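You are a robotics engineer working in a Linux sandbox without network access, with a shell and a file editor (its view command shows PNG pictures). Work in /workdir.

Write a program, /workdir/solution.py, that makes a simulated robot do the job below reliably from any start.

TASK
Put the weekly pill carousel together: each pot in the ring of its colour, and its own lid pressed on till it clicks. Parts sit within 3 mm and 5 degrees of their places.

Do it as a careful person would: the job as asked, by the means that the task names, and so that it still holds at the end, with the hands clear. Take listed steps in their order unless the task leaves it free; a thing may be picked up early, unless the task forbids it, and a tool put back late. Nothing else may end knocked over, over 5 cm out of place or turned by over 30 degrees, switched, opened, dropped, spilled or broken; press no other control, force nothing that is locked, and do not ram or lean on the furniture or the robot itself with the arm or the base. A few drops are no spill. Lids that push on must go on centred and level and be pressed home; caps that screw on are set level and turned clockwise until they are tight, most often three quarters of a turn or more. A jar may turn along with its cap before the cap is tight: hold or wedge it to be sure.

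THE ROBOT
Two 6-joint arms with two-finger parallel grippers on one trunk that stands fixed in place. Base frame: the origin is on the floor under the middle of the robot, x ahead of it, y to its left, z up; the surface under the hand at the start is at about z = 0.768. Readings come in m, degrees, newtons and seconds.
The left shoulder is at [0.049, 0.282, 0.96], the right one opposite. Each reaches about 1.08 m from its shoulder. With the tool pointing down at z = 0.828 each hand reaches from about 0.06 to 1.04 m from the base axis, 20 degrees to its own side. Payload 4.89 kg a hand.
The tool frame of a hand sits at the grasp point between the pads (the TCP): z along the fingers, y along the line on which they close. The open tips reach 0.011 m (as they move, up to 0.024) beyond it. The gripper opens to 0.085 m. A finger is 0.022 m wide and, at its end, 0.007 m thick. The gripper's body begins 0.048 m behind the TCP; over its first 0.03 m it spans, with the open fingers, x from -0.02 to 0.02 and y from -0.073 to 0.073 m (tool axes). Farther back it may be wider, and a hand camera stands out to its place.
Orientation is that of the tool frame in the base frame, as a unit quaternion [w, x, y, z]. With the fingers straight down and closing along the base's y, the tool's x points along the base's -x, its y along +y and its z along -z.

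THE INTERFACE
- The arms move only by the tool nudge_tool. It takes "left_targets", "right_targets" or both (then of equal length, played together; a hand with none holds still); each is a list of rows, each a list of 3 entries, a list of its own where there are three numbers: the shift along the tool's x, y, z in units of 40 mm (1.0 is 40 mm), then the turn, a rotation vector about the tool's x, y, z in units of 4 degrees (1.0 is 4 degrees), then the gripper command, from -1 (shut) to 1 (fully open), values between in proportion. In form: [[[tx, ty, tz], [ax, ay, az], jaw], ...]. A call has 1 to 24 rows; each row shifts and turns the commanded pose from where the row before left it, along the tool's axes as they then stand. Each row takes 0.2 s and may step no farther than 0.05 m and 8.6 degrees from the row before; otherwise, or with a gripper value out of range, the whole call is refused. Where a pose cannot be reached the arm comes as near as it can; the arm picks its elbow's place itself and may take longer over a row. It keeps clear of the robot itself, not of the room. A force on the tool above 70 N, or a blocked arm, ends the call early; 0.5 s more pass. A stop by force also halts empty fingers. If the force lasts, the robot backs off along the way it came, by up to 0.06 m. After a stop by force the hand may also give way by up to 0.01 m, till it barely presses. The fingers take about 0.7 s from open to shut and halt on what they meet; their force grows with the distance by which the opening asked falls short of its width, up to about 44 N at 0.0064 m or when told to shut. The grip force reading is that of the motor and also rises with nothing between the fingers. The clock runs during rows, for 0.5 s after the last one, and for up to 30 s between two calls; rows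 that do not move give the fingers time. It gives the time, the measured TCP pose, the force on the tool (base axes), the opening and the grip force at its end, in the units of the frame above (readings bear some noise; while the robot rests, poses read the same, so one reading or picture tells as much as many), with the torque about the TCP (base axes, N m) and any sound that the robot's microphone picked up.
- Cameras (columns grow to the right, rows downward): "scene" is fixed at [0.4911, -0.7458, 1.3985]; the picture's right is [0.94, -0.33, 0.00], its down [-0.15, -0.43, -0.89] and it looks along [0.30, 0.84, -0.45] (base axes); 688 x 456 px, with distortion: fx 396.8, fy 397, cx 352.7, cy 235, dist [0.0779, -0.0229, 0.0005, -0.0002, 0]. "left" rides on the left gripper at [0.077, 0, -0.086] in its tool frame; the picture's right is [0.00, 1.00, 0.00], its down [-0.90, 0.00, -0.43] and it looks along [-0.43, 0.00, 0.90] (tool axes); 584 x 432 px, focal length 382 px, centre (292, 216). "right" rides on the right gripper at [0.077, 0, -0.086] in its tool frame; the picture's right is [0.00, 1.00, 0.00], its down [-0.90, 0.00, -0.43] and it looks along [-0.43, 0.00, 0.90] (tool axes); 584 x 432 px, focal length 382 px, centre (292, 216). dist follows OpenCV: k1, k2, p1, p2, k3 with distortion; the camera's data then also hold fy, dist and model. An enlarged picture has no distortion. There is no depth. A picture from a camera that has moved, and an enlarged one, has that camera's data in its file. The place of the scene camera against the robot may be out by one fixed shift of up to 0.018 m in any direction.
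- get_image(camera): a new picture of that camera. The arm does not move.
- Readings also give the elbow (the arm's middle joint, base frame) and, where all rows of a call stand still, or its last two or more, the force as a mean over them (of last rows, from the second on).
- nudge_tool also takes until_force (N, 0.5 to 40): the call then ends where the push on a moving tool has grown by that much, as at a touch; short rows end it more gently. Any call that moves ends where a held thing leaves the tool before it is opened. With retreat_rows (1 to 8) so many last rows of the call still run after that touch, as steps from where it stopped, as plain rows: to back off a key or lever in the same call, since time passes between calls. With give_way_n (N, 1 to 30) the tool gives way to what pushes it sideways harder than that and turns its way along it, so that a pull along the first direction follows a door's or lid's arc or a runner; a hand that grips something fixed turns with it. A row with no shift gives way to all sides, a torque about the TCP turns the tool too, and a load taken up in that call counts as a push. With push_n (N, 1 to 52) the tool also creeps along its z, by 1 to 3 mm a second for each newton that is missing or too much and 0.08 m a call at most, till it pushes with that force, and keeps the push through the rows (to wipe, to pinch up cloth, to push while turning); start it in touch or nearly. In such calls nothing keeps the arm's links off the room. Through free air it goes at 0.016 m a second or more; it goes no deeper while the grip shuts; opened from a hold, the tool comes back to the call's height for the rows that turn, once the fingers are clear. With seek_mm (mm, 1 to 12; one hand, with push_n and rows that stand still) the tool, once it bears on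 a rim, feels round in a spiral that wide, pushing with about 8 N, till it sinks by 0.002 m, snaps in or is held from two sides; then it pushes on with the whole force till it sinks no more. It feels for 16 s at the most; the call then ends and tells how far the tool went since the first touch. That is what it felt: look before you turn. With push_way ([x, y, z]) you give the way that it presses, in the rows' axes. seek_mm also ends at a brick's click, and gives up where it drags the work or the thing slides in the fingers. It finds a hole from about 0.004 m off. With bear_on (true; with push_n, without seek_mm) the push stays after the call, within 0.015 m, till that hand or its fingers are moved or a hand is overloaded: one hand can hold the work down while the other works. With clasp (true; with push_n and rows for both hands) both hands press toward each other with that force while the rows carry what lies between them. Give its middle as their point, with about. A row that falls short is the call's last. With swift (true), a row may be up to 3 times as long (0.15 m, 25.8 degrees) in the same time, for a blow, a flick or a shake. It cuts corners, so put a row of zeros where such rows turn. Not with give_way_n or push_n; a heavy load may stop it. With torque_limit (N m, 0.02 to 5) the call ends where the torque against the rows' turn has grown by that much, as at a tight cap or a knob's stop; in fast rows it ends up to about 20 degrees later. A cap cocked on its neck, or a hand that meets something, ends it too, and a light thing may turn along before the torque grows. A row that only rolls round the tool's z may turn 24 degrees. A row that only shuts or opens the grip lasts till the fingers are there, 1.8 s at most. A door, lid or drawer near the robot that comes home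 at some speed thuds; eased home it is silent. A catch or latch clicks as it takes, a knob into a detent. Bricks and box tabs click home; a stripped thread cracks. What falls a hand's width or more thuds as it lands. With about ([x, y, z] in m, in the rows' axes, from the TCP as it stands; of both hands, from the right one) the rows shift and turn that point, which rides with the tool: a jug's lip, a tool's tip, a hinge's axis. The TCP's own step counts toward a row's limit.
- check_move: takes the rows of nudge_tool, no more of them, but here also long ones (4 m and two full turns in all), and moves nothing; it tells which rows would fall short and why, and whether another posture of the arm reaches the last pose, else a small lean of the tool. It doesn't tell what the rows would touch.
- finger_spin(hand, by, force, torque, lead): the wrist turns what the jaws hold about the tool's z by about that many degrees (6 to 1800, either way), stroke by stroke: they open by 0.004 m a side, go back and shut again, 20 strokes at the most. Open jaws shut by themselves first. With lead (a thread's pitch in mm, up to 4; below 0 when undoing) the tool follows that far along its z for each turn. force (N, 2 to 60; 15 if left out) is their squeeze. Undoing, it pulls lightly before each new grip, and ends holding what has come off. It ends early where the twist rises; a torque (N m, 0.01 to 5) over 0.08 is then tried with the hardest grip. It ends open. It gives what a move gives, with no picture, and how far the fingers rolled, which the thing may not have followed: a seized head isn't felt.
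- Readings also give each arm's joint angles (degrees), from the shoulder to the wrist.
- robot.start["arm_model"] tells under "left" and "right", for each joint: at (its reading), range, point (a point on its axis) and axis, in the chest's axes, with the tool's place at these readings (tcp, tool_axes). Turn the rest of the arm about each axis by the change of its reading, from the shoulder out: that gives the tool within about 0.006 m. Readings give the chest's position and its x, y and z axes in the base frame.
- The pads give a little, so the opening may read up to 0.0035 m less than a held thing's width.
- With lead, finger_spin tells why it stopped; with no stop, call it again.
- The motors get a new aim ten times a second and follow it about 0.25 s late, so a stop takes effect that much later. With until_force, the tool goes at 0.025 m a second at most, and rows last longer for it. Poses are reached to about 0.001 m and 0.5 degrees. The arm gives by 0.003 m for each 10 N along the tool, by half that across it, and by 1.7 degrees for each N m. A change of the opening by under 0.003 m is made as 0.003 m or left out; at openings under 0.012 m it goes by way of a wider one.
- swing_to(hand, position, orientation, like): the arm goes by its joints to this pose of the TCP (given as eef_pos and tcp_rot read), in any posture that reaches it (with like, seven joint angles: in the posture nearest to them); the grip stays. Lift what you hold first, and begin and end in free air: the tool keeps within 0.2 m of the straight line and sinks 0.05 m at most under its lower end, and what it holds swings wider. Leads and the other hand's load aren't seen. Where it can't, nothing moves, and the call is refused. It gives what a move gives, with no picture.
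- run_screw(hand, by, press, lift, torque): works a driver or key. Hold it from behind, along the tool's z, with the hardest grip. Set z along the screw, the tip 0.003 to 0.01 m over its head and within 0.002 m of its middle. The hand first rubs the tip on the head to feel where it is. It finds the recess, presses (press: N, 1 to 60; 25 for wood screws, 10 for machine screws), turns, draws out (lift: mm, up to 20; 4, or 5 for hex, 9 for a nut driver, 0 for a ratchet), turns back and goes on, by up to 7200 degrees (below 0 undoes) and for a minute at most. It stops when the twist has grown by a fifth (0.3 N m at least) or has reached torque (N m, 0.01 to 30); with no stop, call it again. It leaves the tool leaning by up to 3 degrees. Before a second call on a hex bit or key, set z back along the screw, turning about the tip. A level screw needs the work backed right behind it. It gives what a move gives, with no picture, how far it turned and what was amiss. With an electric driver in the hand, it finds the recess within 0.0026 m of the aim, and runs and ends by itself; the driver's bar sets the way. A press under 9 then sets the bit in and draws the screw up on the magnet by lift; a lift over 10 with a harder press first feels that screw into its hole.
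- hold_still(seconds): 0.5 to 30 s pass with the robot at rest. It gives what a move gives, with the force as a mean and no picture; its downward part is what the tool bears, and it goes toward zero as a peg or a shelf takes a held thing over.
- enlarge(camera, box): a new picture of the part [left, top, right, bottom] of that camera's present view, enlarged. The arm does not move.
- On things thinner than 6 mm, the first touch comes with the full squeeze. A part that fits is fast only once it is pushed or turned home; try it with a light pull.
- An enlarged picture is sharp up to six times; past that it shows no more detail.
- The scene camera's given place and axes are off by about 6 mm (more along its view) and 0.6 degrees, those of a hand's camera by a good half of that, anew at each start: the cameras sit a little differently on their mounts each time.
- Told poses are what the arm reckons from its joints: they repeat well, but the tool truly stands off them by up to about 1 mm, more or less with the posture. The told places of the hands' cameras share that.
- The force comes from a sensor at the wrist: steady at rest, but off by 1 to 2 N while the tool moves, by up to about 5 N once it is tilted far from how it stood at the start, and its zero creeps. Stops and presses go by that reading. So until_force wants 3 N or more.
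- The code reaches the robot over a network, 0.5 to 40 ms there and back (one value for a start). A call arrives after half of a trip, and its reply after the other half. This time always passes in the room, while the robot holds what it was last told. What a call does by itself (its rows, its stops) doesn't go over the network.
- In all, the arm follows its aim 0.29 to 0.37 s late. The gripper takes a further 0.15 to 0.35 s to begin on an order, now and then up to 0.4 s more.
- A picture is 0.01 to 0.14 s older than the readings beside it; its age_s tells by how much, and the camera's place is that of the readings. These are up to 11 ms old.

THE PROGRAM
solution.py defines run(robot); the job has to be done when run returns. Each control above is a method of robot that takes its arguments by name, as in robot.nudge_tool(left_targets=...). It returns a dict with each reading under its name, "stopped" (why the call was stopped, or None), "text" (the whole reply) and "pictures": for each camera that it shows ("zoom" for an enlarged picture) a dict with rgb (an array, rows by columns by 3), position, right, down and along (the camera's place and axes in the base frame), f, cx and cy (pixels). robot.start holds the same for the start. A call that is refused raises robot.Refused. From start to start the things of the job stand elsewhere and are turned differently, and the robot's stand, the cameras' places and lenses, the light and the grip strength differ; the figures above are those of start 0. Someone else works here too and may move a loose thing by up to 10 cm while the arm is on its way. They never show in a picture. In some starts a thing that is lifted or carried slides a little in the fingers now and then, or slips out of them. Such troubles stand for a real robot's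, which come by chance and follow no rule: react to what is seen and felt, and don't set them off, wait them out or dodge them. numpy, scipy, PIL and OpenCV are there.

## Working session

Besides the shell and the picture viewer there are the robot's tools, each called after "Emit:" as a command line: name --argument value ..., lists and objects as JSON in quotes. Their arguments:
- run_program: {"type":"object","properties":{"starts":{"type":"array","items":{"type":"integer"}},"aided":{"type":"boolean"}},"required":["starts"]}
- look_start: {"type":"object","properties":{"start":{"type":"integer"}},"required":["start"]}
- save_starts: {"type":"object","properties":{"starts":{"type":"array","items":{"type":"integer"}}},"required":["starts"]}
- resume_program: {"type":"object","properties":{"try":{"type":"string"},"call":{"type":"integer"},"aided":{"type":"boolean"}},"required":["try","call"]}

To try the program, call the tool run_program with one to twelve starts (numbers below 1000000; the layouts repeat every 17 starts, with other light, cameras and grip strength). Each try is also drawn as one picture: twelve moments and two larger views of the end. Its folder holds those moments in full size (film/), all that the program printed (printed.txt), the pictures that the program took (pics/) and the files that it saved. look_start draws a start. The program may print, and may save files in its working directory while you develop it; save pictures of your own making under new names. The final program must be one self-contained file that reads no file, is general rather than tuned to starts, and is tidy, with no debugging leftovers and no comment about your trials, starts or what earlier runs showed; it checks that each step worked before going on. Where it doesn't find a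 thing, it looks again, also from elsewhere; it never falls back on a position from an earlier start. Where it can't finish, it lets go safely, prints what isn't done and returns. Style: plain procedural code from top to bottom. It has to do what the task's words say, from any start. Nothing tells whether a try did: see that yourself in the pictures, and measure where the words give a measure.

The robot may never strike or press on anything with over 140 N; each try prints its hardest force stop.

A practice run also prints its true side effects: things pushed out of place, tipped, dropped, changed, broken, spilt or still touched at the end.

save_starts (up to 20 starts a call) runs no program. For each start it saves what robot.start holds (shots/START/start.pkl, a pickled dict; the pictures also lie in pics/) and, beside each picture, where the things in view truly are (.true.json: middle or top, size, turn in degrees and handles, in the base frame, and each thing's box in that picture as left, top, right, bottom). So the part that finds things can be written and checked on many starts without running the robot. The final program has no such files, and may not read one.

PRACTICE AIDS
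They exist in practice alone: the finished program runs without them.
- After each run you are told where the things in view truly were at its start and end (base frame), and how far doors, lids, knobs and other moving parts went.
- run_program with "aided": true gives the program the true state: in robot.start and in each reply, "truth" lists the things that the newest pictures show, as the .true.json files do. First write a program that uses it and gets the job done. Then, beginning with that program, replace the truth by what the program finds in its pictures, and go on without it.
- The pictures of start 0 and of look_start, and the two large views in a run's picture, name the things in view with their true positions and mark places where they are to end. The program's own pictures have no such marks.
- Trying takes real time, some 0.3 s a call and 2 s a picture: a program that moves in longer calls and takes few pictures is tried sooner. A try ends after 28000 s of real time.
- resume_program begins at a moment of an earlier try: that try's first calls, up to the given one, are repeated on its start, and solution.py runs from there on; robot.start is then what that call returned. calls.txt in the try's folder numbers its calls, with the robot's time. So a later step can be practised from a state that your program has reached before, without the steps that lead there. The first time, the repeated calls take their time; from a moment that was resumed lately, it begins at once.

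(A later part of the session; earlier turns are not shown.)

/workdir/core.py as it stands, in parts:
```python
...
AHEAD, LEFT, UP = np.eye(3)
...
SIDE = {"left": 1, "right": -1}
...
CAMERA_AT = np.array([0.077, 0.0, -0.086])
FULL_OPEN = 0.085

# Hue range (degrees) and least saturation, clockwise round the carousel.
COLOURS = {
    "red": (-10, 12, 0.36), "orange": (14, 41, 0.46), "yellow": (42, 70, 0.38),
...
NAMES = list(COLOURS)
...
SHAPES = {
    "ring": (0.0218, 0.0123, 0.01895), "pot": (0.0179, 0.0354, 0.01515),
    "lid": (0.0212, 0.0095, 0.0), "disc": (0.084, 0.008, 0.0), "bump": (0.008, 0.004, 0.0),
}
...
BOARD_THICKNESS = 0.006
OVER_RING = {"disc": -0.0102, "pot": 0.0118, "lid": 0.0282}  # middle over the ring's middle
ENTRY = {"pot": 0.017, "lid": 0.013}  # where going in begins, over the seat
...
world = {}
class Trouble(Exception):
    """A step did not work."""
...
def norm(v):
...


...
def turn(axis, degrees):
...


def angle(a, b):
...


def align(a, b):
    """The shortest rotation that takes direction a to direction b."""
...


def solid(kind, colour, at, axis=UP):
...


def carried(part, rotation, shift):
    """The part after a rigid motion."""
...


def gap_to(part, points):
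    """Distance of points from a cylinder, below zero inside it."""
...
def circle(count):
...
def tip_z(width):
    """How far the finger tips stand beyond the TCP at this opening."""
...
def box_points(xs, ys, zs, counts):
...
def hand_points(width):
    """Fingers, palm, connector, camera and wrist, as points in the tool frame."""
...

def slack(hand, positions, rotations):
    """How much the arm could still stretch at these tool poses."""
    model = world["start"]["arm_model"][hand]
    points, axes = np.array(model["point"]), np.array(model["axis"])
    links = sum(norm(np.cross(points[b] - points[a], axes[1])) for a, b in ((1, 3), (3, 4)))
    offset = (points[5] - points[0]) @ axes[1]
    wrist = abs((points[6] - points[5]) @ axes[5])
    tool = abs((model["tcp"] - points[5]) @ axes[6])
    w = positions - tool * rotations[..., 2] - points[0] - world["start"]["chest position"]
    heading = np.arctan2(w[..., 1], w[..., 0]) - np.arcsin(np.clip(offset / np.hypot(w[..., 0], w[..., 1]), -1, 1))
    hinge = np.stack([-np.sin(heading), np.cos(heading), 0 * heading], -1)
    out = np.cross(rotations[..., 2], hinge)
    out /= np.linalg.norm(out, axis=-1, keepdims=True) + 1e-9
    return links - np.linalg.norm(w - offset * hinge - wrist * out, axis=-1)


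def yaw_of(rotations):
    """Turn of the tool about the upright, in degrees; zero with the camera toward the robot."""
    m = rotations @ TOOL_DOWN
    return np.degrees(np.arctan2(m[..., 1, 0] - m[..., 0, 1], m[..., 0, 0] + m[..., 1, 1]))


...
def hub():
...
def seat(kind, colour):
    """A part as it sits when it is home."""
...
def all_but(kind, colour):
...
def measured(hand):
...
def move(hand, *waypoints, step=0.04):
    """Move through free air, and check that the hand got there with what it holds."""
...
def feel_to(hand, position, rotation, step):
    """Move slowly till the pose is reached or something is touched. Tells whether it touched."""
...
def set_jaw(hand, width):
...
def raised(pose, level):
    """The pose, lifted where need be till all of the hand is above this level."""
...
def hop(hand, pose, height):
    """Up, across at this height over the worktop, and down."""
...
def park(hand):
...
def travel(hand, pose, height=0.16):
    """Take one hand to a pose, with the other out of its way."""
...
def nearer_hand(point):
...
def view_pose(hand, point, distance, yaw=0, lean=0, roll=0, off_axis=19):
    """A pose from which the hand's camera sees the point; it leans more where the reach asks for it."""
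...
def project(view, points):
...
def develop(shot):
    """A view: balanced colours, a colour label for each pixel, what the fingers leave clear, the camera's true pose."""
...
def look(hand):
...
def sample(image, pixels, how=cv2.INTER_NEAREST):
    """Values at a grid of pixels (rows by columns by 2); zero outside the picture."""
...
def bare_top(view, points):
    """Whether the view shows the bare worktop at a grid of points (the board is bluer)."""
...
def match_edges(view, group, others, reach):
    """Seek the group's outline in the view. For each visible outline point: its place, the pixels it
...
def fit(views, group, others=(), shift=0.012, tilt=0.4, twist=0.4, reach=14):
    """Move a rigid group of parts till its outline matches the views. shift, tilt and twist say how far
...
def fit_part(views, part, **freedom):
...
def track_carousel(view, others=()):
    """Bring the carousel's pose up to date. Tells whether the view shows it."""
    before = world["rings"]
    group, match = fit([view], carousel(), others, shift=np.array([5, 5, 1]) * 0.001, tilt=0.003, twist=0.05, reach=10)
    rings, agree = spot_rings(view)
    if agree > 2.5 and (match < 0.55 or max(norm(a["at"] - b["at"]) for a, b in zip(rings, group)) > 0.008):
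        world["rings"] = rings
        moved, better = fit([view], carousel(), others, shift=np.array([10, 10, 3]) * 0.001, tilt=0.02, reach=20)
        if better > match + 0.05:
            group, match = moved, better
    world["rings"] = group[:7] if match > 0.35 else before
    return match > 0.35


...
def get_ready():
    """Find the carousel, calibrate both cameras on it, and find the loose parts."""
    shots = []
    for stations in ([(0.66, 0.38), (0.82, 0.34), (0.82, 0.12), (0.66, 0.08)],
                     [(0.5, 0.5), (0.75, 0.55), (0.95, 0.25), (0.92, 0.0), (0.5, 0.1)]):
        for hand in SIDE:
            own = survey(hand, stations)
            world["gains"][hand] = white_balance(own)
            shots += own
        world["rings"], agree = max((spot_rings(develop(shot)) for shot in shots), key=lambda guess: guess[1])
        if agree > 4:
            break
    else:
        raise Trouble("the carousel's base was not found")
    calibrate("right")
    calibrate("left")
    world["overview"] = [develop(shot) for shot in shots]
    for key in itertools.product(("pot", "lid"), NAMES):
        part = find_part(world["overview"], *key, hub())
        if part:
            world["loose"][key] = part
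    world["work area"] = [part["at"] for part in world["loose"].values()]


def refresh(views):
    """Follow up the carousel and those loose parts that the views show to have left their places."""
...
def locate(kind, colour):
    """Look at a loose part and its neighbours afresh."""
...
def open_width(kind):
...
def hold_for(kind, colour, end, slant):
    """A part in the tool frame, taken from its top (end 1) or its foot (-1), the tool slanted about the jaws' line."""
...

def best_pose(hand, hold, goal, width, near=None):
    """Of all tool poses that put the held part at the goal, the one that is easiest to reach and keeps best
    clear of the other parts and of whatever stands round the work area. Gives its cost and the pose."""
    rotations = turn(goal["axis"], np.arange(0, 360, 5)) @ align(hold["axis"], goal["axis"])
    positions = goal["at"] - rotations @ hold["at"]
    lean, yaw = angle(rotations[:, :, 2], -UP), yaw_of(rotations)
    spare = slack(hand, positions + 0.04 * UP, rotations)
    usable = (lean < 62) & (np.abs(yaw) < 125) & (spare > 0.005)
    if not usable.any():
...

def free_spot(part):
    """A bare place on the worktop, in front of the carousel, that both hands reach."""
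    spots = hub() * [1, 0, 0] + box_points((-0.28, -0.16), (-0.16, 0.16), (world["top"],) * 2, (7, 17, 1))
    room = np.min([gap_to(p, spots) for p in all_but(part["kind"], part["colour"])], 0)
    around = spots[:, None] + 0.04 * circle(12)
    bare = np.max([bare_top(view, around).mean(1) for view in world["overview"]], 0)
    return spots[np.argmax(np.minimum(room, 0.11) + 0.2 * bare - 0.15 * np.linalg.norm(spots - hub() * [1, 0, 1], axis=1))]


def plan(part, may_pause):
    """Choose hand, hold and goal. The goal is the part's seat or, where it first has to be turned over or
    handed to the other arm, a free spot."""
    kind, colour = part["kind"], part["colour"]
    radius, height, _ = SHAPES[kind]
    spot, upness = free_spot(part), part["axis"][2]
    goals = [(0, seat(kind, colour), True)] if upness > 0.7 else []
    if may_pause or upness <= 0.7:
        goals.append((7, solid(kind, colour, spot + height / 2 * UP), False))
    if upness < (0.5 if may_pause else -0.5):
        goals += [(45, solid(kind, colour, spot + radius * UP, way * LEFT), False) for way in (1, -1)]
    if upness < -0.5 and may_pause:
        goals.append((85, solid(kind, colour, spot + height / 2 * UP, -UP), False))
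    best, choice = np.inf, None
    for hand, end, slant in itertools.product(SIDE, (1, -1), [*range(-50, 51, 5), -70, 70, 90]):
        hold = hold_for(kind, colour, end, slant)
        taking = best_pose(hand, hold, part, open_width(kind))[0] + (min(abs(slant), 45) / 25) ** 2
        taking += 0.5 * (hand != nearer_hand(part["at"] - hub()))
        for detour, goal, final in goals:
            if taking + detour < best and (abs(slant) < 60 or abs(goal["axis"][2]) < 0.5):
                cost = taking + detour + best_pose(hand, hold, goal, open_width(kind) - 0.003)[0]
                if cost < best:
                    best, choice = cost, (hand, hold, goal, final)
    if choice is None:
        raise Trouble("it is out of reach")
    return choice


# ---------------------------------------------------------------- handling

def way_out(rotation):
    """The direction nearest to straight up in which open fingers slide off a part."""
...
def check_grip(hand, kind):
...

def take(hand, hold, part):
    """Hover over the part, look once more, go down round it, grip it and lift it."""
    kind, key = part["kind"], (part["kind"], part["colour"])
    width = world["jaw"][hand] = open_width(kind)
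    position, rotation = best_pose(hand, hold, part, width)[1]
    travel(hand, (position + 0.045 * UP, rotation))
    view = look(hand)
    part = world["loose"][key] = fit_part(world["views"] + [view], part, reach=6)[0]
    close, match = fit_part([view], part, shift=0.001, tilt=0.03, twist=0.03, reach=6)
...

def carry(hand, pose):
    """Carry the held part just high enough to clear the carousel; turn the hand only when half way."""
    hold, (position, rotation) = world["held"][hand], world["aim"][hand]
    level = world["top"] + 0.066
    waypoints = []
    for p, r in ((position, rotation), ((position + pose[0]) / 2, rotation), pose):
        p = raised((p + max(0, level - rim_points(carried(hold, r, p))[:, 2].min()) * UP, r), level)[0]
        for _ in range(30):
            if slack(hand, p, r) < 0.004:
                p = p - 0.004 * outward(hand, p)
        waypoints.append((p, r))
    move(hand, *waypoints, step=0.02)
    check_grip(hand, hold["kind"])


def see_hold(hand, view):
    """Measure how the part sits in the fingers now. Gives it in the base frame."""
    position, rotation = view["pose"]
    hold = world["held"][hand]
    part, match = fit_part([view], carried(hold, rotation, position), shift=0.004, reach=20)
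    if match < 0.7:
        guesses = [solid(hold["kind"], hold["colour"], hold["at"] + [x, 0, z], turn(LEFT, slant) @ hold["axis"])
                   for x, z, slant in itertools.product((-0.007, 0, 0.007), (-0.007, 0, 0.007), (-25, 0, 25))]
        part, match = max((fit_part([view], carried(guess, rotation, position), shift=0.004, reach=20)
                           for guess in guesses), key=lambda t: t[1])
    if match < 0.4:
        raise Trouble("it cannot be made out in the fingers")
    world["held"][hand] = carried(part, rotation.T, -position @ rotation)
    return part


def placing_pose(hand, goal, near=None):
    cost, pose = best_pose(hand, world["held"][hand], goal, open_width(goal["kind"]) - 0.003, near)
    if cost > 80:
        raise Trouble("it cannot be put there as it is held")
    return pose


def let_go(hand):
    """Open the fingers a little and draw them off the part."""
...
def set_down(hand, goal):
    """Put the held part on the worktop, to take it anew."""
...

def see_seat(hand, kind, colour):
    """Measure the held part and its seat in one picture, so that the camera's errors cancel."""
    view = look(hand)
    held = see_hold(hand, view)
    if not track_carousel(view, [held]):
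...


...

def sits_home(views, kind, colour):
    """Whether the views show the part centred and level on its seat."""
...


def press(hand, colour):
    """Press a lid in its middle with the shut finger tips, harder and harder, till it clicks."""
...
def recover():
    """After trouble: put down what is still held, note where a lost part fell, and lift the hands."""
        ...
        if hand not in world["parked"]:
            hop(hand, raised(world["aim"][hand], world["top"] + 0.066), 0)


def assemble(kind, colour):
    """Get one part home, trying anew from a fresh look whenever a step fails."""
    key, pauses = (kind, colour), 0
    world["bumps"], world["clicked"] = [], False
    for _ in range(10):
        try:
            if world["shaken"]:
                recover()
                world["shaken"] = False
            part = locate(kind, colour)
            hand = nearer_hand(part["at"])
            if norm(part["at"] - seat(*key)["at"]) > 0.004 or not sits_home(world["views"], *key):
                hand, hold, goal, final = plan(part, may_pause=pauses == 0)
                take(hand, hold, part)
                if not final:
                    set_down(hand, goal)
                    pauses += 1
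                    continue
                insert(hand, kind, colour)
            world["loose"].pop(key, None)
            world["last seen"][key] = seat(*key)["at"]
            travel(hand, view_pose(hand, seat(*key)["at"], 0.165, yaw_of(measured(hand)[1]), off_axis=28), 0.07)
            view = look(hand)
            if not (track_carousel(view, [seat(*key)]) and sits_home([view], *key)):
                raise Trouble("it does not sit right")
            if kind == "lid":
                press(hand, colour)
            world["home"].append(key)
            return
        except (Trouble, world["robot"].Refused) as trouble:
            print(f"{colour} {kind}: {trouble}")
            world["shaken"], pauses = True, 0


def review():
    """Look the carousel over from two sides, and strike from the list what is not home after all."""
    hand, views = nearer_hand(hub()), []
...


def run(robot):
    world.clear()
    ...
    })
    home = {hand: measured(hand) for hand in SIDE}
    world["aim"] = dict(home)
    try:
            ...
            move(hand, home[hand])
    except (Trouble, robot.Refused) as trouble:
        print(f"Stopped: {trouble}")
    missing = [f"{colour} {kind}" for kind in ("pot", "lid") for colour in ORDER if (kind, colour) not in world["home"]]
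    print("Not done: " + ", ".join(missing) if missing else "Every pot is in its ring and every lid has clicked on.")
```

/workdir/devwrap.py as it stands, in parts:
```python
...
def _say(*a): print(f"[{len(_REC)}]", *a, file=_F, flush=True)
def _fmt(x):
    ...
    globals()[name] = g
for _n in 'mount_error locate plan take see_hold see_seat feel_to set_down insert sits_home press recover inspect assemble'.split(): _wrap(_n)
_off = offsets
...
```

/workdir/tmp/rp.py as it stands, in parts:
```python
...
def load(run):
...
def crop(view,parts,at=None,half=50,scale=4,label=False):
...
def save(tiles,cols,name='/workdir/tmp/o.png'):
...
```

View /workdir/runs/009_start0/film.png

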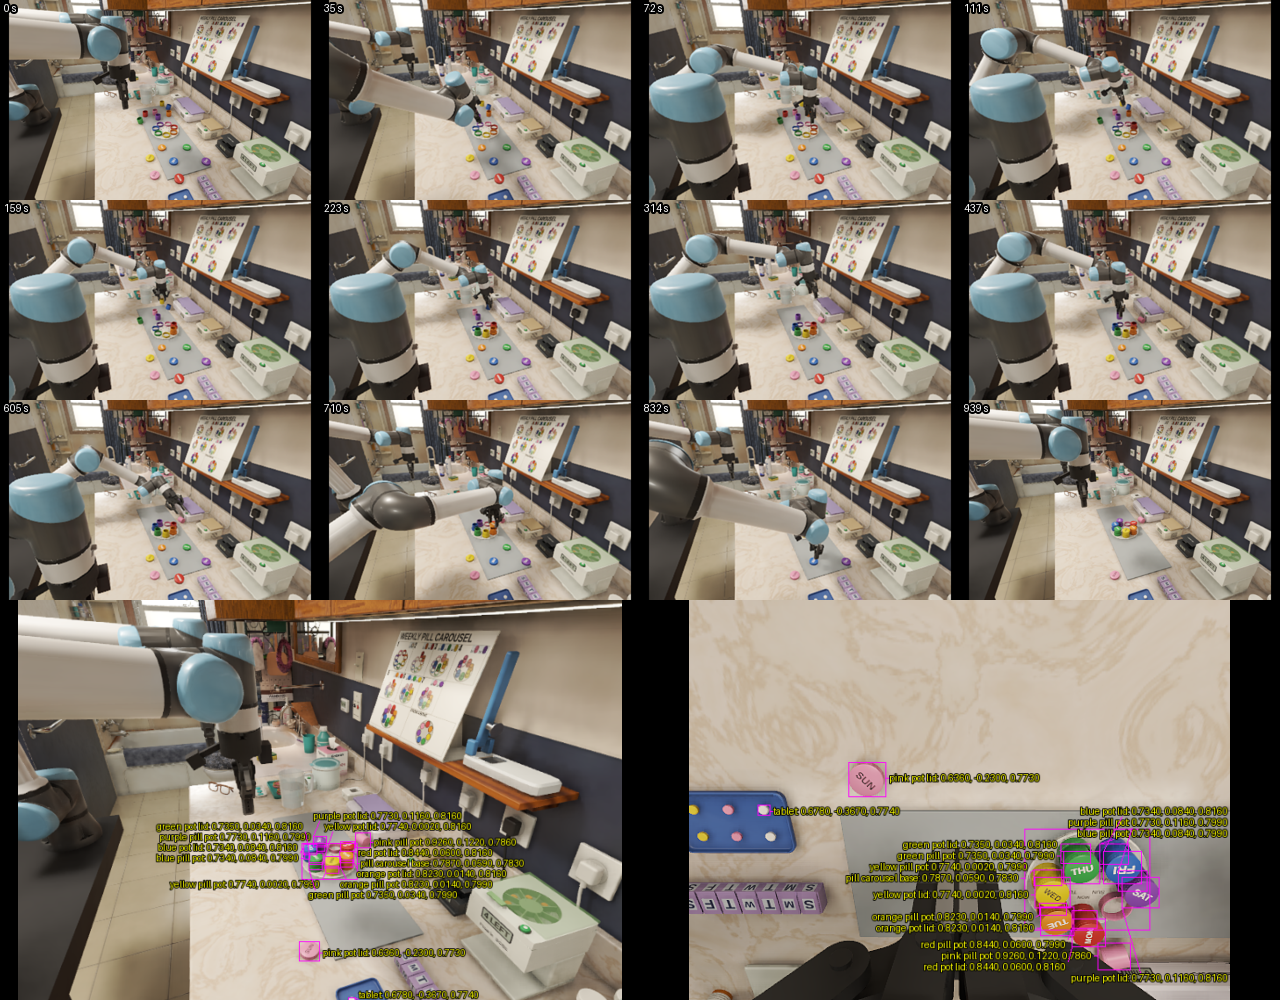

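```bash
cd /workdir && cat > tmp/a.py <<'E'
from rp import *
import json,glob
T=[]
for run,top in (('009_start0',.767),('008_start16',.769),('009_start2',.761),('008_start8',.763),('009_start15',.770),('009_start7',.768)):
    shots,rec=load(run); world['top']=top
    views=[develop(s) for s in list(shots.values())[:8]]
    g=box_points((1.2,0.3),(0.75,-0.75),(top,top),(181,301,1)).reshape(181,301,3)
    cols=np.array([np.where(sample(v['clear'],project(v,g))[...,None]>0,sample(v['rgb'],project(v,g),cv2.INTER_LINEAR),np.nan) for v in views])
    med=np.nan_to_num(np.nanmedian(cols,0))
    seen=np.array([sample(v['clear'],project(v,g))>0 for v in views])
    b=np.array([bare_top(v,g) for v in views])&seen
    frac=b.sum(0)/np.maximum(seen.sum(0),1)
    warm=np.clip((med[...,2]/(med[...,0]+1e-3)-0.9)/0.3,0,1)
    T+= [(np.clip(med,0,1)*255).astype('u1'),np.repeat((frac*255).astype('u1')[...,None],3,2)]
save(T,4)
E
cd tmp; python3 a.py 2>&1 | grep -v -i "warn\|nanmedian"
```

```text
(no output)
```

View /workdir/tmp/o.png

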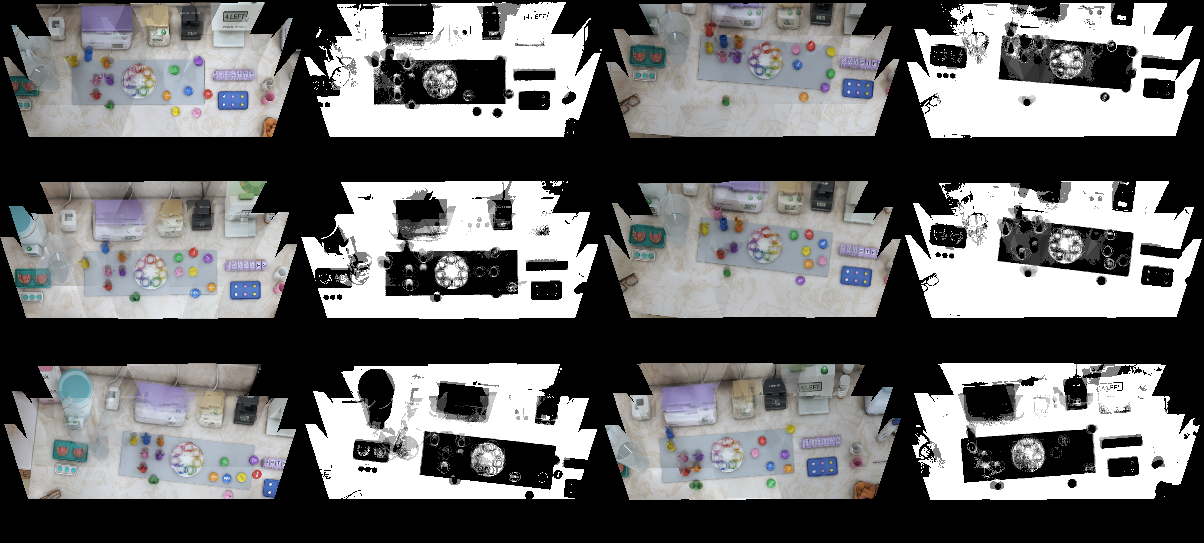

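```bash
cd /workdir && cat > tmp/a.py <<'E'
from rp import *
import glob,os
def P(m,k): return solid(m[k+1],m[k],np.array(m[k+2].split(),float)/1e3,np.array(m[k+3].split(),float))
R=[];T=[]
for d in sorted(glob.glob('/workdir/runs/00[89]_*')):
    run=os.path.basename(d); shots,rec=load(run)
    L=open(d+'/dbg.txt').read().split('\n'); holds=[]
    for n,l in enumerate(L):
        m=re.match(r'\[(\d+)\] see_hold <(\w+) (\w+) \[(.*?)\] ax\[(.*?)\]',l)
        if m:
            i=int(m[1]); holds.append(P(m,2))
            if 'offsets' in L[n+2]:
                g=P(re.search(r'-> <(\w+) (\w+) \[(.*?)\] ax\[(.*?)\]',L[n+1]),1)
                ring=solid('ring',g['colour'],g['at']-OVER_RING[g['kind']]*UP)
                oth=[ring]+[solid('pot',g['colour'],ring['at']+OVER_RING['pot']*UP)]*(g['kind']=='lid')
                v=develop(shots[i]); p=carried(holds[-2],*v['pose'][::-1])
                _,_,dist,found=match_edges(v,[p],oth,6)
                a=np.where(found,np.abs(dist),9)
                R.append((np.percentile(a,60),np.percentile(a,75),len(a),run,i,L[n+2][-40:],crop(v,[p],half=100,scale=1.5)))
R.sort(key=lambda r:-r[0])
for r in R[:14]: print('%.1f %.1f'%r[:2],*r[2:6])
print(len(R),np.percentile([r[0] for r in R],[50,90,95]),np.percentile([r[1] for r in R],[50,90,95]),min(r[2] for r in R))
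save([r[6] for r in R[:6]]+[r[6] for r in R if (r[3],r[4]) in (('009_start3',379),('009_start15',142))],4)
E
cd tmp; python3 a.py; cd ..; grep -h "see_hold" runs/00[89]*/dbg.txt | python3 -c "
import sys,re,numpy as np
print(sum(1 for l in sys.stdin))"; python3 - <<'E'
import glob,re,numpy as np
for f in sorted(glob.glob('/workdir/runs/009*/dbg.txt')):
    want=None
    for l in open(f):
        m=re.search(r'plan .*-> \(\w+,<(\w+) (\w+) \[(.*?)\] ax\[(.*?)\]',l)
        if m: want=np.array(m[3].split()+m[4].split(),float)
        m=re.search(r'see_hold <(\w+) (\w+) \[(.*?)\] ax\[(.*?)\]',l)
        if m and want is not None:
            d=np.array(m[3].split()+m[4].split(),float)-want; want=None
            if np.abs(d[:3]).max()>1.8 or np.abs(d[3:]).max()>3: print(f.split('/')[3],l[:6],m[1],m[2],d.round(1))
E
```

```text
6.4 6.6 31 009_start10 263 3]   offsets orange lid [ 0.8 -2.4  2. ]
2.4 2.6 83 009_start4 63 [63]   offsets red pot [1.4 0.2 0.9]
1.9 2.1 84 009_start2 203 [203]   offsets purple pot [0.2 1.  0.6]
1.9 2.0 82 009_start7 126 [126]   offsets green pot [0.5 1.4 0.8]
1.8 2.1 30 009_start3 498 498]   offsets blue lid [ 1.5 -0.5  4.2]
1.8 2.1 34 009_start11 361 361]   offsets blue lid [ 1.1 -0.3  1.7]
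1.8 1.9 100 009_start0 147 147]   offsets blue pot [ 1.2 -0.2  0.3]
1.6 1.8 33 009_start10 300 [300]   offsets yellow lid [0.4 0.3 0.6]
1.5 1.7 83 009_start4 84 [84]   offsets orange pot [0.4 0.8 1. ]
1.5 1.8 84 008_start1 80 [80]   offsets orange pot [1.2 0.2 0.7]
1.5 2.4 88 009_start15 142 2]   offsets yellow pot [ 0.5 -0.3  4. ]
1.5 1.6 29 009_start7 313 13]   offsets green lid [ 0.5 -0.3  0.8]
1.5 1.8 32 009_start3 503 503]   offsets blue lid [ 1.3 -0.9  5.1]
1.4 1.6 78 009_start11 84 4]   offsets orange pot [ 0.8 -0.1  0.9]
286 [0.7 1.3 1.4] [0.9 1.5 1.8] 27
574
009_start10 [163]  blue pot [-0.2 -0.2  2.2 -0.8 -0.8  0. ]
009_start10 [355]  blue lid [-0.3  0.2  0.7  3.6 -0.8  0.5]
009_start11 [81] s orange pot [ 0.2 -0.2 -2.5  0.1 -0.2  0. ]
009_start11 [102]  yellow pot [-1.9 -0.1  1.2  0.  -0.8  0. ]
009_start14 [144]  blue pot [-0.4  0.2 -2.5  1.2  0.1 -0.7]
009_start15 [74] s red pot [-0.4 -0.   2.3  1.1  0.4  0. ]
009_start15 [97] s orange pot [-0.3 -0.2  2.1  0.2  0.1  0. ]
009_start15 [119]  yellow pot [-0.2 -0.5  1.1  3.1 -1.3 -0.8]
009_start15 [389]  green lid [-0.4 -0.3  2.5  1.2  0.3  0. ]
```

View /workdir/tmp/o.png

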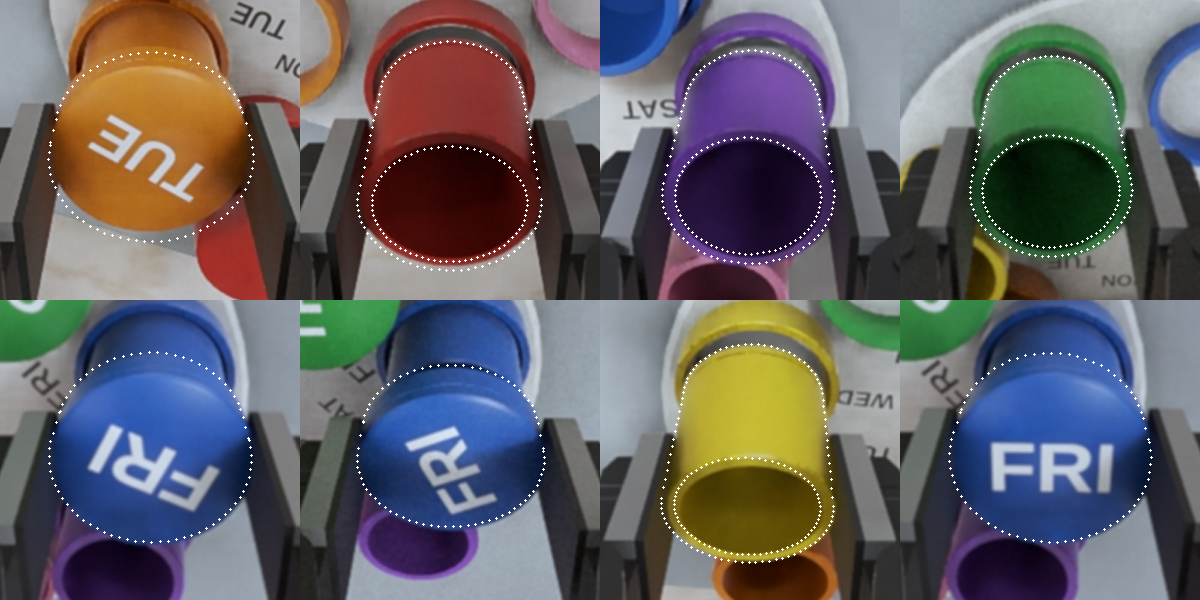

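```bash
cd /workdir && python3 - <<'E'
s=open('core.py').read()
def between(s,a,b,new):
    i=s.index(a); j=s.index(b,i); return s[:i]+new+s[j:]
def rep(s,a,b):
    assert s.count(a)==1,(a,s.count(a)); return s.replace(a,b)
s=between(s,'def slack(hand','def yaw_of(','''def posture(hand, positions, rotations):
    """For these tool poses: how much the arm could still stretch, and the middles of its two wrist housings."""
    model = world["start"]["arm_model"][hand]
    points, axes = np.array(model["point"]), np.array(model["axis"])
    links = sum(norm(np.cross(points[b] - points[a], axes[1])) for a, b in ((1, 3), (3, 4)))
    offset = (points[5] - points[0]) @ axes[1]
    wrist = abs((points[6] - points[5]) @ axes[5])
    tool = abs((model["tcp"] - points[5]) @ axes[6])
    shoulder = points[0] + world["start"]["chest position"]
    w = positions - tool * rotations[..., 2] - shoulder
    heading = np.arctan2(w[..., 1], w[..., 0]) - np.arcsin(np.clip(offset / np.hypot(w[..., 0], w[..., 1]), -1, 1))
    hinge = np.stack([-np.sin(heading), np.cos(heading), 0 * heading], -1)
    out = np.cross(rotations[..., 2], hinge)
    inner = w - wrist * out / (np.linalg.norm(out, axis=-1, keepdims=True) + 1e-9)
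    outer = inner - offset * hinge
    return links - np.linalg.norm(outer, axis=-1), shoulder + np.stack([inner, outer], -2)


def slack(hand, positions, rotations):
    return posture(hand, positions, rotations)[0]


''')
s=rep(s,'FULL_OPEN = 0.085\n','FULL_OPEN = 0.085\nWRIST_RADIUS = 0.06\nTALL_THINGS = 0.155  # how high things round the work area may stand\n')
s=between(s,'def best_pose(','def free_spot(','''def holds_for(kind, colour):
    """All ways to hold a part: across its wall at any slant and, for a pot, by its two ends."""
    slants = [*range(-50, 51, 5), -70, 70, 90]
    holds = [hold_for(kind, colour, end, slant) for end in (1, -1) for slant in slants]
    if kind == "pot":
        holds += [solid(kind, colour, (tip_z(SHAPES[kind][1]) - 0.006) * UP, way * LEFT) for way in (1, -1)]
    return holds


def beyond_work_area(points, place):
    """How far points lie outside the area that the parts, this place and the free worktop before them span."""
    area = np.vstack(world["work area"] + [place, hub() + 0.115 * circle(12)])[:, :2]
    walls = ConvexHull(np.vstack([area, area - [0.3, 0]])).equations
    return (points[..., :2] @ walls[:, :2].T + walls[:, 2]).max(-1)


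def best_pose(hand, hold, goal, width, near=None):
    """Of all tool poses that put the held part at the goal, the one that is easiest to reach and keeps best
    clear of the other parts and of whatever stands round the work area. Gives its cost and the pose."""
    rotations = turn(goal["axis"], np.arange(0, 360, 5)) @ align(hold["axis"], goal["axis"])
    positions = goal["at"] - rotations @ hold["at"]
    lean, yaw = angle(rotations[:, :, 2], -UP), yaw_of(rotations)
    spare = slack(hand, positions + 0.04 * UP, rotations)
    usable = (lean < 62) & (np.abs(yaw) < 125) & (spare > 0.005)
    if not usable.any():
        return np.inf, None
    cost = (lean / 20) ** 2 + (np.maximum(lean - 52, 0) / 2) ** 2 + (yaw / 100) ** 2
    cost += (np.maximum(0.02 - spare, 0) / 0.012) ** 2
    if near is not None:
        cost += np.minimum(((yaw - yaw_of(near)) / 15) ** 2, 2)
    cost, positions, rotations = cost[usable], positions[usable], rotations[usable]
    for position, rotation in world["blocked"]:
        alike = (np.abs(rotations[:, :, 1] @ rotation[:, 1]) > 0.95) & (rotations[:, :, 2] @ rotation[:, 2] > 0.95)
        cost += 25 * alike * (np.linalg.norm(positions - position, axis=1) < 0.02)

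    points = positions[:, None] + hand_points(width) @ rotations.transpose(0, 2, 1)
    axis = world["rings"][0]["axis"]
    things = [p for p in all_but(goal["kind"], goal["colour"]) if norm(p["at"] - goal["at"]) < 0.16]
    for thing in things + [solid("disc", None, hub() + OVER_RING["disc"] * axis, axis)]:
        margin, gap = 0.002 if thing["colour"] == goal["colour"] else 0.005, gap_to(thing, points).min(1)
        cost += (np.maximum(margin - gap, 0) / 0.0016) ** 2 + np.maximum(-gap, 0) / 0.0002

    height = points[..., 2] - world["top"]
    if goal["at"][2] < world["top"] + 0.012 and world["views"]:
        bare = np.any([bare_top(view, points) for view in world["views"] + world["overview"]], 0)
        cost += 0.5 * ((height < BOARD_THICKNESS - 0.001) & ~bare).sum(1)
    cost += (np.maximum(0.001 - height.min(1), 0) / 0.001) ** 2

    beyond = beyond_work_area(points, goal["at"]) - np.where(height < 0.06, 0.02, 0.032)
    cost += (np.maximum(beyond, 0).max(1) / 0.008) ** 2
    wrists = posture(hand, positions, rotations)[1]
    intrusion = np.min([beyond_work_area(wrists, goal["at"]) + 0.02, wrists[..., 0] - hub()[0] + 0.15,
                        world["top"] + TALL_THINGS + WRIST_RADIUS - wrists[..., 2]], 0)
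    cost += np.maximum(intrusion, 0).max(1) / 0.003
    best = cost.argmin()
    return cost[best], (positions[best], rotations[best])


''')
s=between(s,'def plan(part','# ---------------------------------------------------------------- handling','''def plan(part, may_pause):
    """Choose hand, hold and goal. The goal is the part's seat or, where it first has to be turned over, fetched
    from a tight place or handed to the other arm, a free spot. A goal's detour stands for the steps left after it."""
    kind, colour = part["kind"], part["colour"]
    radius, height, _ = SHAPES[kind]
    spot, upness = free_spot(part), part["axis"][2]
    goals = [(0, seat(kind, colour))] if upness > 0.7 else []
    if may_pause or upness <= 0.7:
        goals.append((8, solid(kind, colour, spot + height / 2 * UP)))
    if upness < (0.7 if may_pause else -0.5):
        goals += [(30, solid(kind, colour, spot + radius * UP, way * LEFT)) for way in (1, -1)]
    if upness < -0.5 and may_pause:
        goals.append((52, solid(kind, colour, spot + height / 2 * UP, -UP)))
    best, choice = np.inf, None
    for hand, hold in itertools.product(SIDE, holds_for(kind, colour)):
        slant = angle(np.abs(hold["axis"]), UP)
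        taking = best_pose(hand, hold, part, open_width(kind))[0] + (min(slant, 45) / 25) ** 2
        taking += 0.5 * (hand != nearer_hand(part["at"] - hub()))
        for detour, goal in goals:
            if taking + detour < best and (slant < 60 or abs(goal["axis"][2]) < 0.5):
                cost = taking + detour + best_pose(hand, hold, goal, open_width(kind) - 0.003)[0]
                if cost < best:
                    best, choice = cost, (hand, hold, goal, detour == 0)
    if choice is None:
        raise Trouble("it is out of reach")
    return choice


''')
s=between(s,'def take(hand','def carry(','''def reach_round(hand, hold, part):
    """Hover over the part, look once more, and feel down till the open fingers stand round it.
    Tells whether it was still there."""
    kind, key = part["kind"], (part["kind"], part["colour"])
    width = world["jaw"][hand] = open_width(kind)
    position, rotation = best_pose(hand, hold, part, width)[1]
    try:
        travel(hand, (position + 0.045 * UP, rotation))
        view = look(hand)
        part = world["loose"][key] = fit_part(world["views"] + [view], part, reach=6)[0]
        close, match = fit_part([view], part, shift=0.001, tilt=0.03, twist=0.03, reach=6)
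        if match < 0.45 or norm(close["at"] - part["at"]) > 0.002:
            return False
        refresh([view])
        pose = best_pose(hand, hold, part, width, near=rotation)[1]
        if pose is None:
            return False
        position, rotation = pose
        start = position + (0.022 if kind == "pot" else 0.016) * way_out(rotation)
        hover = start * [1, 1, 0] + (position[2] + 0.045) * UP, rotation
        hop(hand, hover, 0.16 if abs(yaw_of(rotation) - yaw_of(measured(hand)[1])) > 20 else 0)
        if feel_to(hand, start, rotation, 0.004) or feel_to(hand, position, rotation, 0.002):
            here = measured(hand)[0]
            if norm(here - position) > (0.005 if kind == "pot" else 0.0025):
                raise Trouble("a finger met something on the way down")
            move(hand, (here + 0.001 * UP, rotation))
    except Trouble:
        world["blocked"].append((position, rotation))
        raise
    return True


def take(hand, hold, part):
    """Grip a part and lift it."""
    kind, key = part["kind"], (part["kind"], part["colour"])
    if not reach_round(hand, hold, part):
        raise Trouble("it is no longer where it was")
    position, rotation = world["aim"][hand]
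    world["last seen"][key] = world["loose"].pop(key)["at"]
    world["held"][hand] = hold
    set_jaw(hand, 0)
    check_grip(hand, kind)
    move(hand, (position + 0.02 * UP, rotation), step=0.008)


''')
s=rep(s,'def placing_pose(','''def has_slid(hand, view):
    """Whether the held part has left the place in the fingers where it was measured last."""
    position, rotation = view["pose"]
    part = carried(world["held"][hand], rotation, position)
    _, _, distance, found = match_edges(view, [part], all_but(part["kind"], part["colour"]), 6)
    return np.sum(found & (np.abs(distance) < 2.4)) < 0.6 * len(found)


def placing_pose(''')
s=between(s,'def see_seat(','def sits_home(','''def see_seat(hand, view):
    """Measure the held part's seat. Gives the part as it is to sit there, or None."""
    position, rotation = view["pose"]
    held = carried(world["held"][hand], rotation, position)
    kind, colour = held["kind"], held["colour"]
    if not track_carousel(view, [held]):
        return None
    goal = seat(kind, colour)
    under = world["rings"][NAMES.index(colour)] if kind == "pot" else seat("pot", colour)
    (exact,), match = fit([view], [under], all_but(under["kind"], colour) + [held],
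                          shift=np.array([1, 1, 0.1]) * 0.001, tilt=0.001, reach=6)
    return carried(goal, np.eye(3), exact["at"] - under["at"]) if match > 0.5 else goal


def insert(hand, kind, colour):
    """Bring the held part over its seat, lower it till it rests there, and let go.
    Part and seat are measured in one picture, so that the camera's errors cancel."""
    for attempt in range(5):
        goal = seat(kind, colour)
        rotation = placing_pose(hand, goal)[1]
        carry(hand, view_pose(hand, goal["at"], 0.18 if kind == "pot" else 0.155, yaw_of(rotation), off_axis=15))
        view = look(hand)
        see_hold(hand, view)
        seen = see_seat(hand, view)
        if seen is None:
            carry(hand, view_pose(hand, hub(), 0.32, off_axis=15))
            see_seat(hand, look(hand))
        if seen is None or norm(seen["at"] - goal["at"]) > 0.01:
            continue
        position, rotation = placing_pose(hand, seen, rotation)
        up = seen["axis"]
        carry(hand, (position, rotation))
        if feel_to(hand, position + ENTRY[kind] * up, rotation, 0.004):
            check_grip(hand, kind)
            continue
        view = look(hand)
        again = see_seat(hand, view)
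        if again is None or norm(again["at"] - seen["at"]) > 0.002 or (attempt < 3 and has_slid(hand, view)):
            continue
        feel_to(hand, position - 0.005 * up, rotation, 0.001)
        check_grip(hand, kind)
        if (measured(hand)[0] - position) @ up < 0.003:
            let_go(hand)
            return
    raise Trouble("it does not go into its seat")


''')
s=rep(s,'''    """Measure how the part sits in the fingers now. Gives it in the base frame."""''','''    """Measure how the part sits in the fingers now."""''')
s=rep(s,'''-position @ rotation)
    return part
''','''-position @ rotation)
''')
s=rep(s,'shift=np.array([5, 5, 1]) * 0.001, tilt=0.003,','shift=np.array([5, 5, 1]) * 0.001, tilt=0.001,')
s=rep(s,'''carried(hold, rotation, position), shift=0.004, reach=20)''','''carried(hold, rotation, position), shift=0.004, tilt=0.2, reach=20)''')
s=between(s,'def assemble(','def review(','''def assemble(kind, colour):
    """Get one part home, trying anew from a fresh look whenever a step fails."""
    key, pauses, presses = (kind, colour), 0, 0
    world["blocked"], world["clicked"] = [], False
    for _ in range(14):
        try:
            if world["shaken"]:
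                recover()
            part = locate(kind, colour)
            hand = nearer_hand(part["at"])
            if presses > 1 or norm(part["at"] - seat(*key)["at"]) > 0.004 or not sits_home(world["views"], *key):
                hand, hold, goal, final = plan(part, may_pause=pauses == 0)
                take(hand, hold, part)
                world["clicked"], presses = False, 0
                if not final:
                    set_down(hand, goal)
                    pauses += 1
                    continue
                insert(hand, kind, colour)
            world["loose"].pop(key, None)
            world["last seen"][key] = seat(*key)["at"]
            travel(hand, view_pose(hand, seat(*key)["at"], 0.165, yaw_of(measured(hand)[1]), off_axis=28), 0.07)
            view = look(hand)
            if not (track_carousel(view, [seat(*key)]) and sits_home([view], *key)):
                raise Trouble("it does not sit right")
            if kind == "lid":
                presses += 1
                press(hand, colour)
            world["home"].append(key)
            return
        except (Trouble, world["robot"].Refused) as trouble:
            print(f"{colour} {kind}: {trouble}")
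            world["shaken"], pauses = True, 0


''')
s=rep(s,'''            hop(hand, raised(world["aim"][hand], world["top"] + 0.066), 0)
''','''            hop(hand, raised(world["aim"][hand], world["top"] + 0.066), 0)
    world["shaken"] = False
''')
s=rep(s,'def run(robot):','''def withdraw(rest):
    """Put down whatever is still held, and take both hands back to where they began."""
    for _ in range(3):
        try:
            recover()
            for hand in SIDE:
                park(hand)
            for hand in SIDE:
                move(hand, rest[hand])
            return
        except (Trouble, world["robot"].Refused) as trouble:
            print(f"On the way back: {trouble}")


def run(robot):''')
s=between(s,'''        for hand in SIDE:
            park(hand)
        for hand in SIDE:
            move(hand, home[hand])''','    missing = [','''    except (Trouble, robot.Refused) as trouble:
        print(f"Stopped: {trouble}")
    withdraw(rest)
''')
s=rep(s,'''    home = {hand: measured(hand) for hand in SIDE}
    world["aim"] = dict(home)''','''    rest = {hand: measured(hand) for hand in SIDE}
    world["aim"] = dict(rest)''')
open('core.py','w').write(s)
d=open('devwrap.py').read()
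d=d.replace("see_hold see_seat","see_hold see_seat has_slid")
open('devwrap.py','w').write(d)
E
cat > chaos.py <<'E'

# ======== practice only: open the fingers in mid-carry, to exercise the recovery
import builtins as _b
_print = _b.print
def print(*a, **k):
    if 'file' in k or a[0].startswith(('Not done', 'Every', 'Stopped')): _print(*a, **k)
    else: _say('PRINT', *a)
_rng = None; _dropped = set(); _take0 = take; _play0 = play; _armed = [None]
def take(hand, hold, part):
    global _rng
    if _rng is None: _rng = np.random.default_rng(int(world['start']['pictures']['left']['rgb'].sum()))
    _take0(hand, hold, part)
    key = part['kind'], part['colour']
    if key not in _dropped and _rng.random() < 0.33: _armed[0] = int(_rng.integers(2, 20))
    _dropped.add(key)
def play(hand, poses, **o):
    if _armed[0] is None or o or hand not in world['held']:
        _armed[0] = None
        return _play0(hand, poses, **o)
    n = _armed[0]
    if n >= len(poses):
        _armed[0] -= len(poses); return _play0(hand, poses)
    _armed[0] = None
    if n > 1: _play0(hand, poses[:n - 1])
    world['jaw'][hand] = 0.055
    _play0(hand, poses[max(n - 1, 0):n + 2])
    world['jaw'][hand] = 0
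    _say('DROP', world['held'][hand]['kind'], world['held'][hand]['colour'], _fmt(measured(hand)[0] - hub()))
    world['reading']['stopped'] = 'practice drop'; world['aim'][hand] = measured(hand)
    return True
E
cat tmp/plan.py
```

```text
import sys,pickle,json,time;sys.path.insert(0,'.')
from core import *
for i in range(17):
    T={}
    for c in ('scene','left','right'):
        for t in json.load(open(f'shots/{i}/pics/000_{c}.true.json'))['things']: T[t['name']]=t
    s=pickle.load(open(f'shots/{i}/start.pkl','rb'));b=T['pill carousel base']
    top=b['foot_top_z'][0]-0.006
    by=-87 if i==1 else b['yaw'];B=turn(UP,by+90);bc=np.array(b['centre'])
    world.update(start=s,top=top,home=[],loose={},bumps=[],views=[],overview=[])
    world['rings']=[solid('ring',c,bc+[0,0,0.004]+turn(UP,b['yaw']+90)@p) for c,p in zip(NAMES,RING_CIRCLE*circle(7))]
    for kind,n in (('pot',' pill pot'),('lid',' pot lid')):
        for c in NAMES:
            t=T[c+n];l=(t['centre']-bc)@B
            d=B@([np.sign(l[0]),0,0] if abs(l[0])-0.11>abs(l[1])-0.33 else [0,np.sign(l[1]),0])
            world['loose'][kind,c]=solid(kind,c,t['centre'],UP+d*np.tan(np.radians(t['tilt'])))
    world['work area']=[p['at'] for p in world['loose'].values()]
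    import core
    core.free_spot=lambda p:np.array([bc[0]-0.22,0,top])
    out=[]
    for kind in ('pot','lid'):
        for c in ORDER:
            for mp in (True,False):
                p=world['loose'][kind,c];t=time.time()
                h,hold,goal,final=plan(p,mp)
                c1,p1=best_pose(h,hold,p,open_width(kind));c2,p2=best_pose(h,hold,goal,open_width(kind)-.003)
                sl=np.degrees(np.arctan2(-hold['axis'][0],-hold['axis'][2]))
                P=p1[0]+hand_points(open_width(kind))@p1[1].T;L=(P-bc)@B;z=P[:,2]-top
                def box(c,sz,hh): return np.linalg.norm(np.maximum(np.c_[np.abs(L[:,:2]-c)-np.array(sz)/2,z-hh],0),axis=1).min()
                cl=min(np.hypot(np.maximum(np.hypot(L[:,0]+.005,L[:,1]-.435)-.052,0),np.maximum(z-.135,0)).min(),box((.226,.16),(.135,.25),.06))
                g1=min(gap_to(o,P).min() for o in all_but(kind,c));g2=min(gap_to(o,p2[0]+hand_points(open_width(kind)-.003)@p2[1].T).min() for o in all_but(kind,c) if o['colour']!=c)
                if c1+c2>8 or not final or cl<.012 or not mp: out.append(f"{c} {kind} {h[0]} b{sl:.0f} {'' if final else 'RELAY'} c{c1:.0f}+{c2:.0f} gap{g1*1e3:.0f},{g2*1e3:.1f} clut{cl*1e3:.0f}")
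                if final: break
                world['loose'][kind,c]=goal
            del world['loose'][kind,c];world['home'].append((kind,c))
    print(i,round(time.time()-t,1),' | '.join(out))
```

```bash
cd /workdir && sed -i 's/bumps=\[\]/blocked=[]/' tmp/plan.py && python3 - <<'E'
s=open('/workdir/tmp/plan.py').read()
s=s.replace("                if c1+c2>8","""                W=np.vstack([posture(h,*p1)[1],posture(h,*p2)[1]]);LW=(W-bc)@B
                jw=(np.hypot(np.maximum(np.hypot(LW[:,0]+.005,LW[:,1]-.435)-.052,0),np.maximum(W[:,2]-top-.135,0))-.06).min()
                if jw<.04 or c1+c2>8""").replace('clut{cl*1e3:.0f}"','clut{cl*1e3:.0f} wr{jw*1e3:.0f}"')
open('/workdir/tmp/plan.py','w').write(s)
E
python3 tmp/plan.py
```

```text
0 0.1 
1 0.2 yellow pot l b30  c3+3 gap73,6.2 clut6 wr101 | red lid r b35  c6+3 gap51,11.5 clut267 wr354
2 0.2 
3 0.3 green lid r b30  c7+2 gap65,5.8 clut284 wr410
4 0.2 purple lid r b10  c11+0 gap148,5.3 clut298 wr355
5 0.2 blue pot l b25  c2+2 gap68,5.9 clut2 wr77
6 0.2 
7 0.2 blue pot l b30  c3+2 gap61,6.2 clut3 wr71 | yellow lid r b30  c7+2 gap62,12.4 clut277 wr463
8 0.2 
9 0.2 red lid r b10  c9+1 gap21,4.8 clut248 wr423
10 0.2 
11 0.2 blue lid r b10  c10+1 gap56,5.5 clut257 wr420
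12 0.2 yellow pot l b30  c3+2 gap65,14.4 clut7 wr65 | blue lid r b10  c13+1 gap135,6.2 clut326 wr411
13 0.2 pink pot l b25  c3+2 gap94,5.5 clut1 wr74 | yellow lid r b10  c10+0 gap42,14.4 clut251 wr446
14 0.2 green lid r b10  c10+0 gap41,6.9 clut263 wr407
15 0.2 
16 0.2 red pot l b40  c11+4 gap30,5.2 clut16 wr36 | yellow lid r b10  c9+0 gap43,8.6 clut296 wr456
```

```bash
cd /workdir && cat core.py devwrap.py chaos.py > solution.py && python3 -c "import solution" && rm -f dbg.txt; python3 -m pyflakes core.py 2>/dev/null
```

```text
(no output)
```

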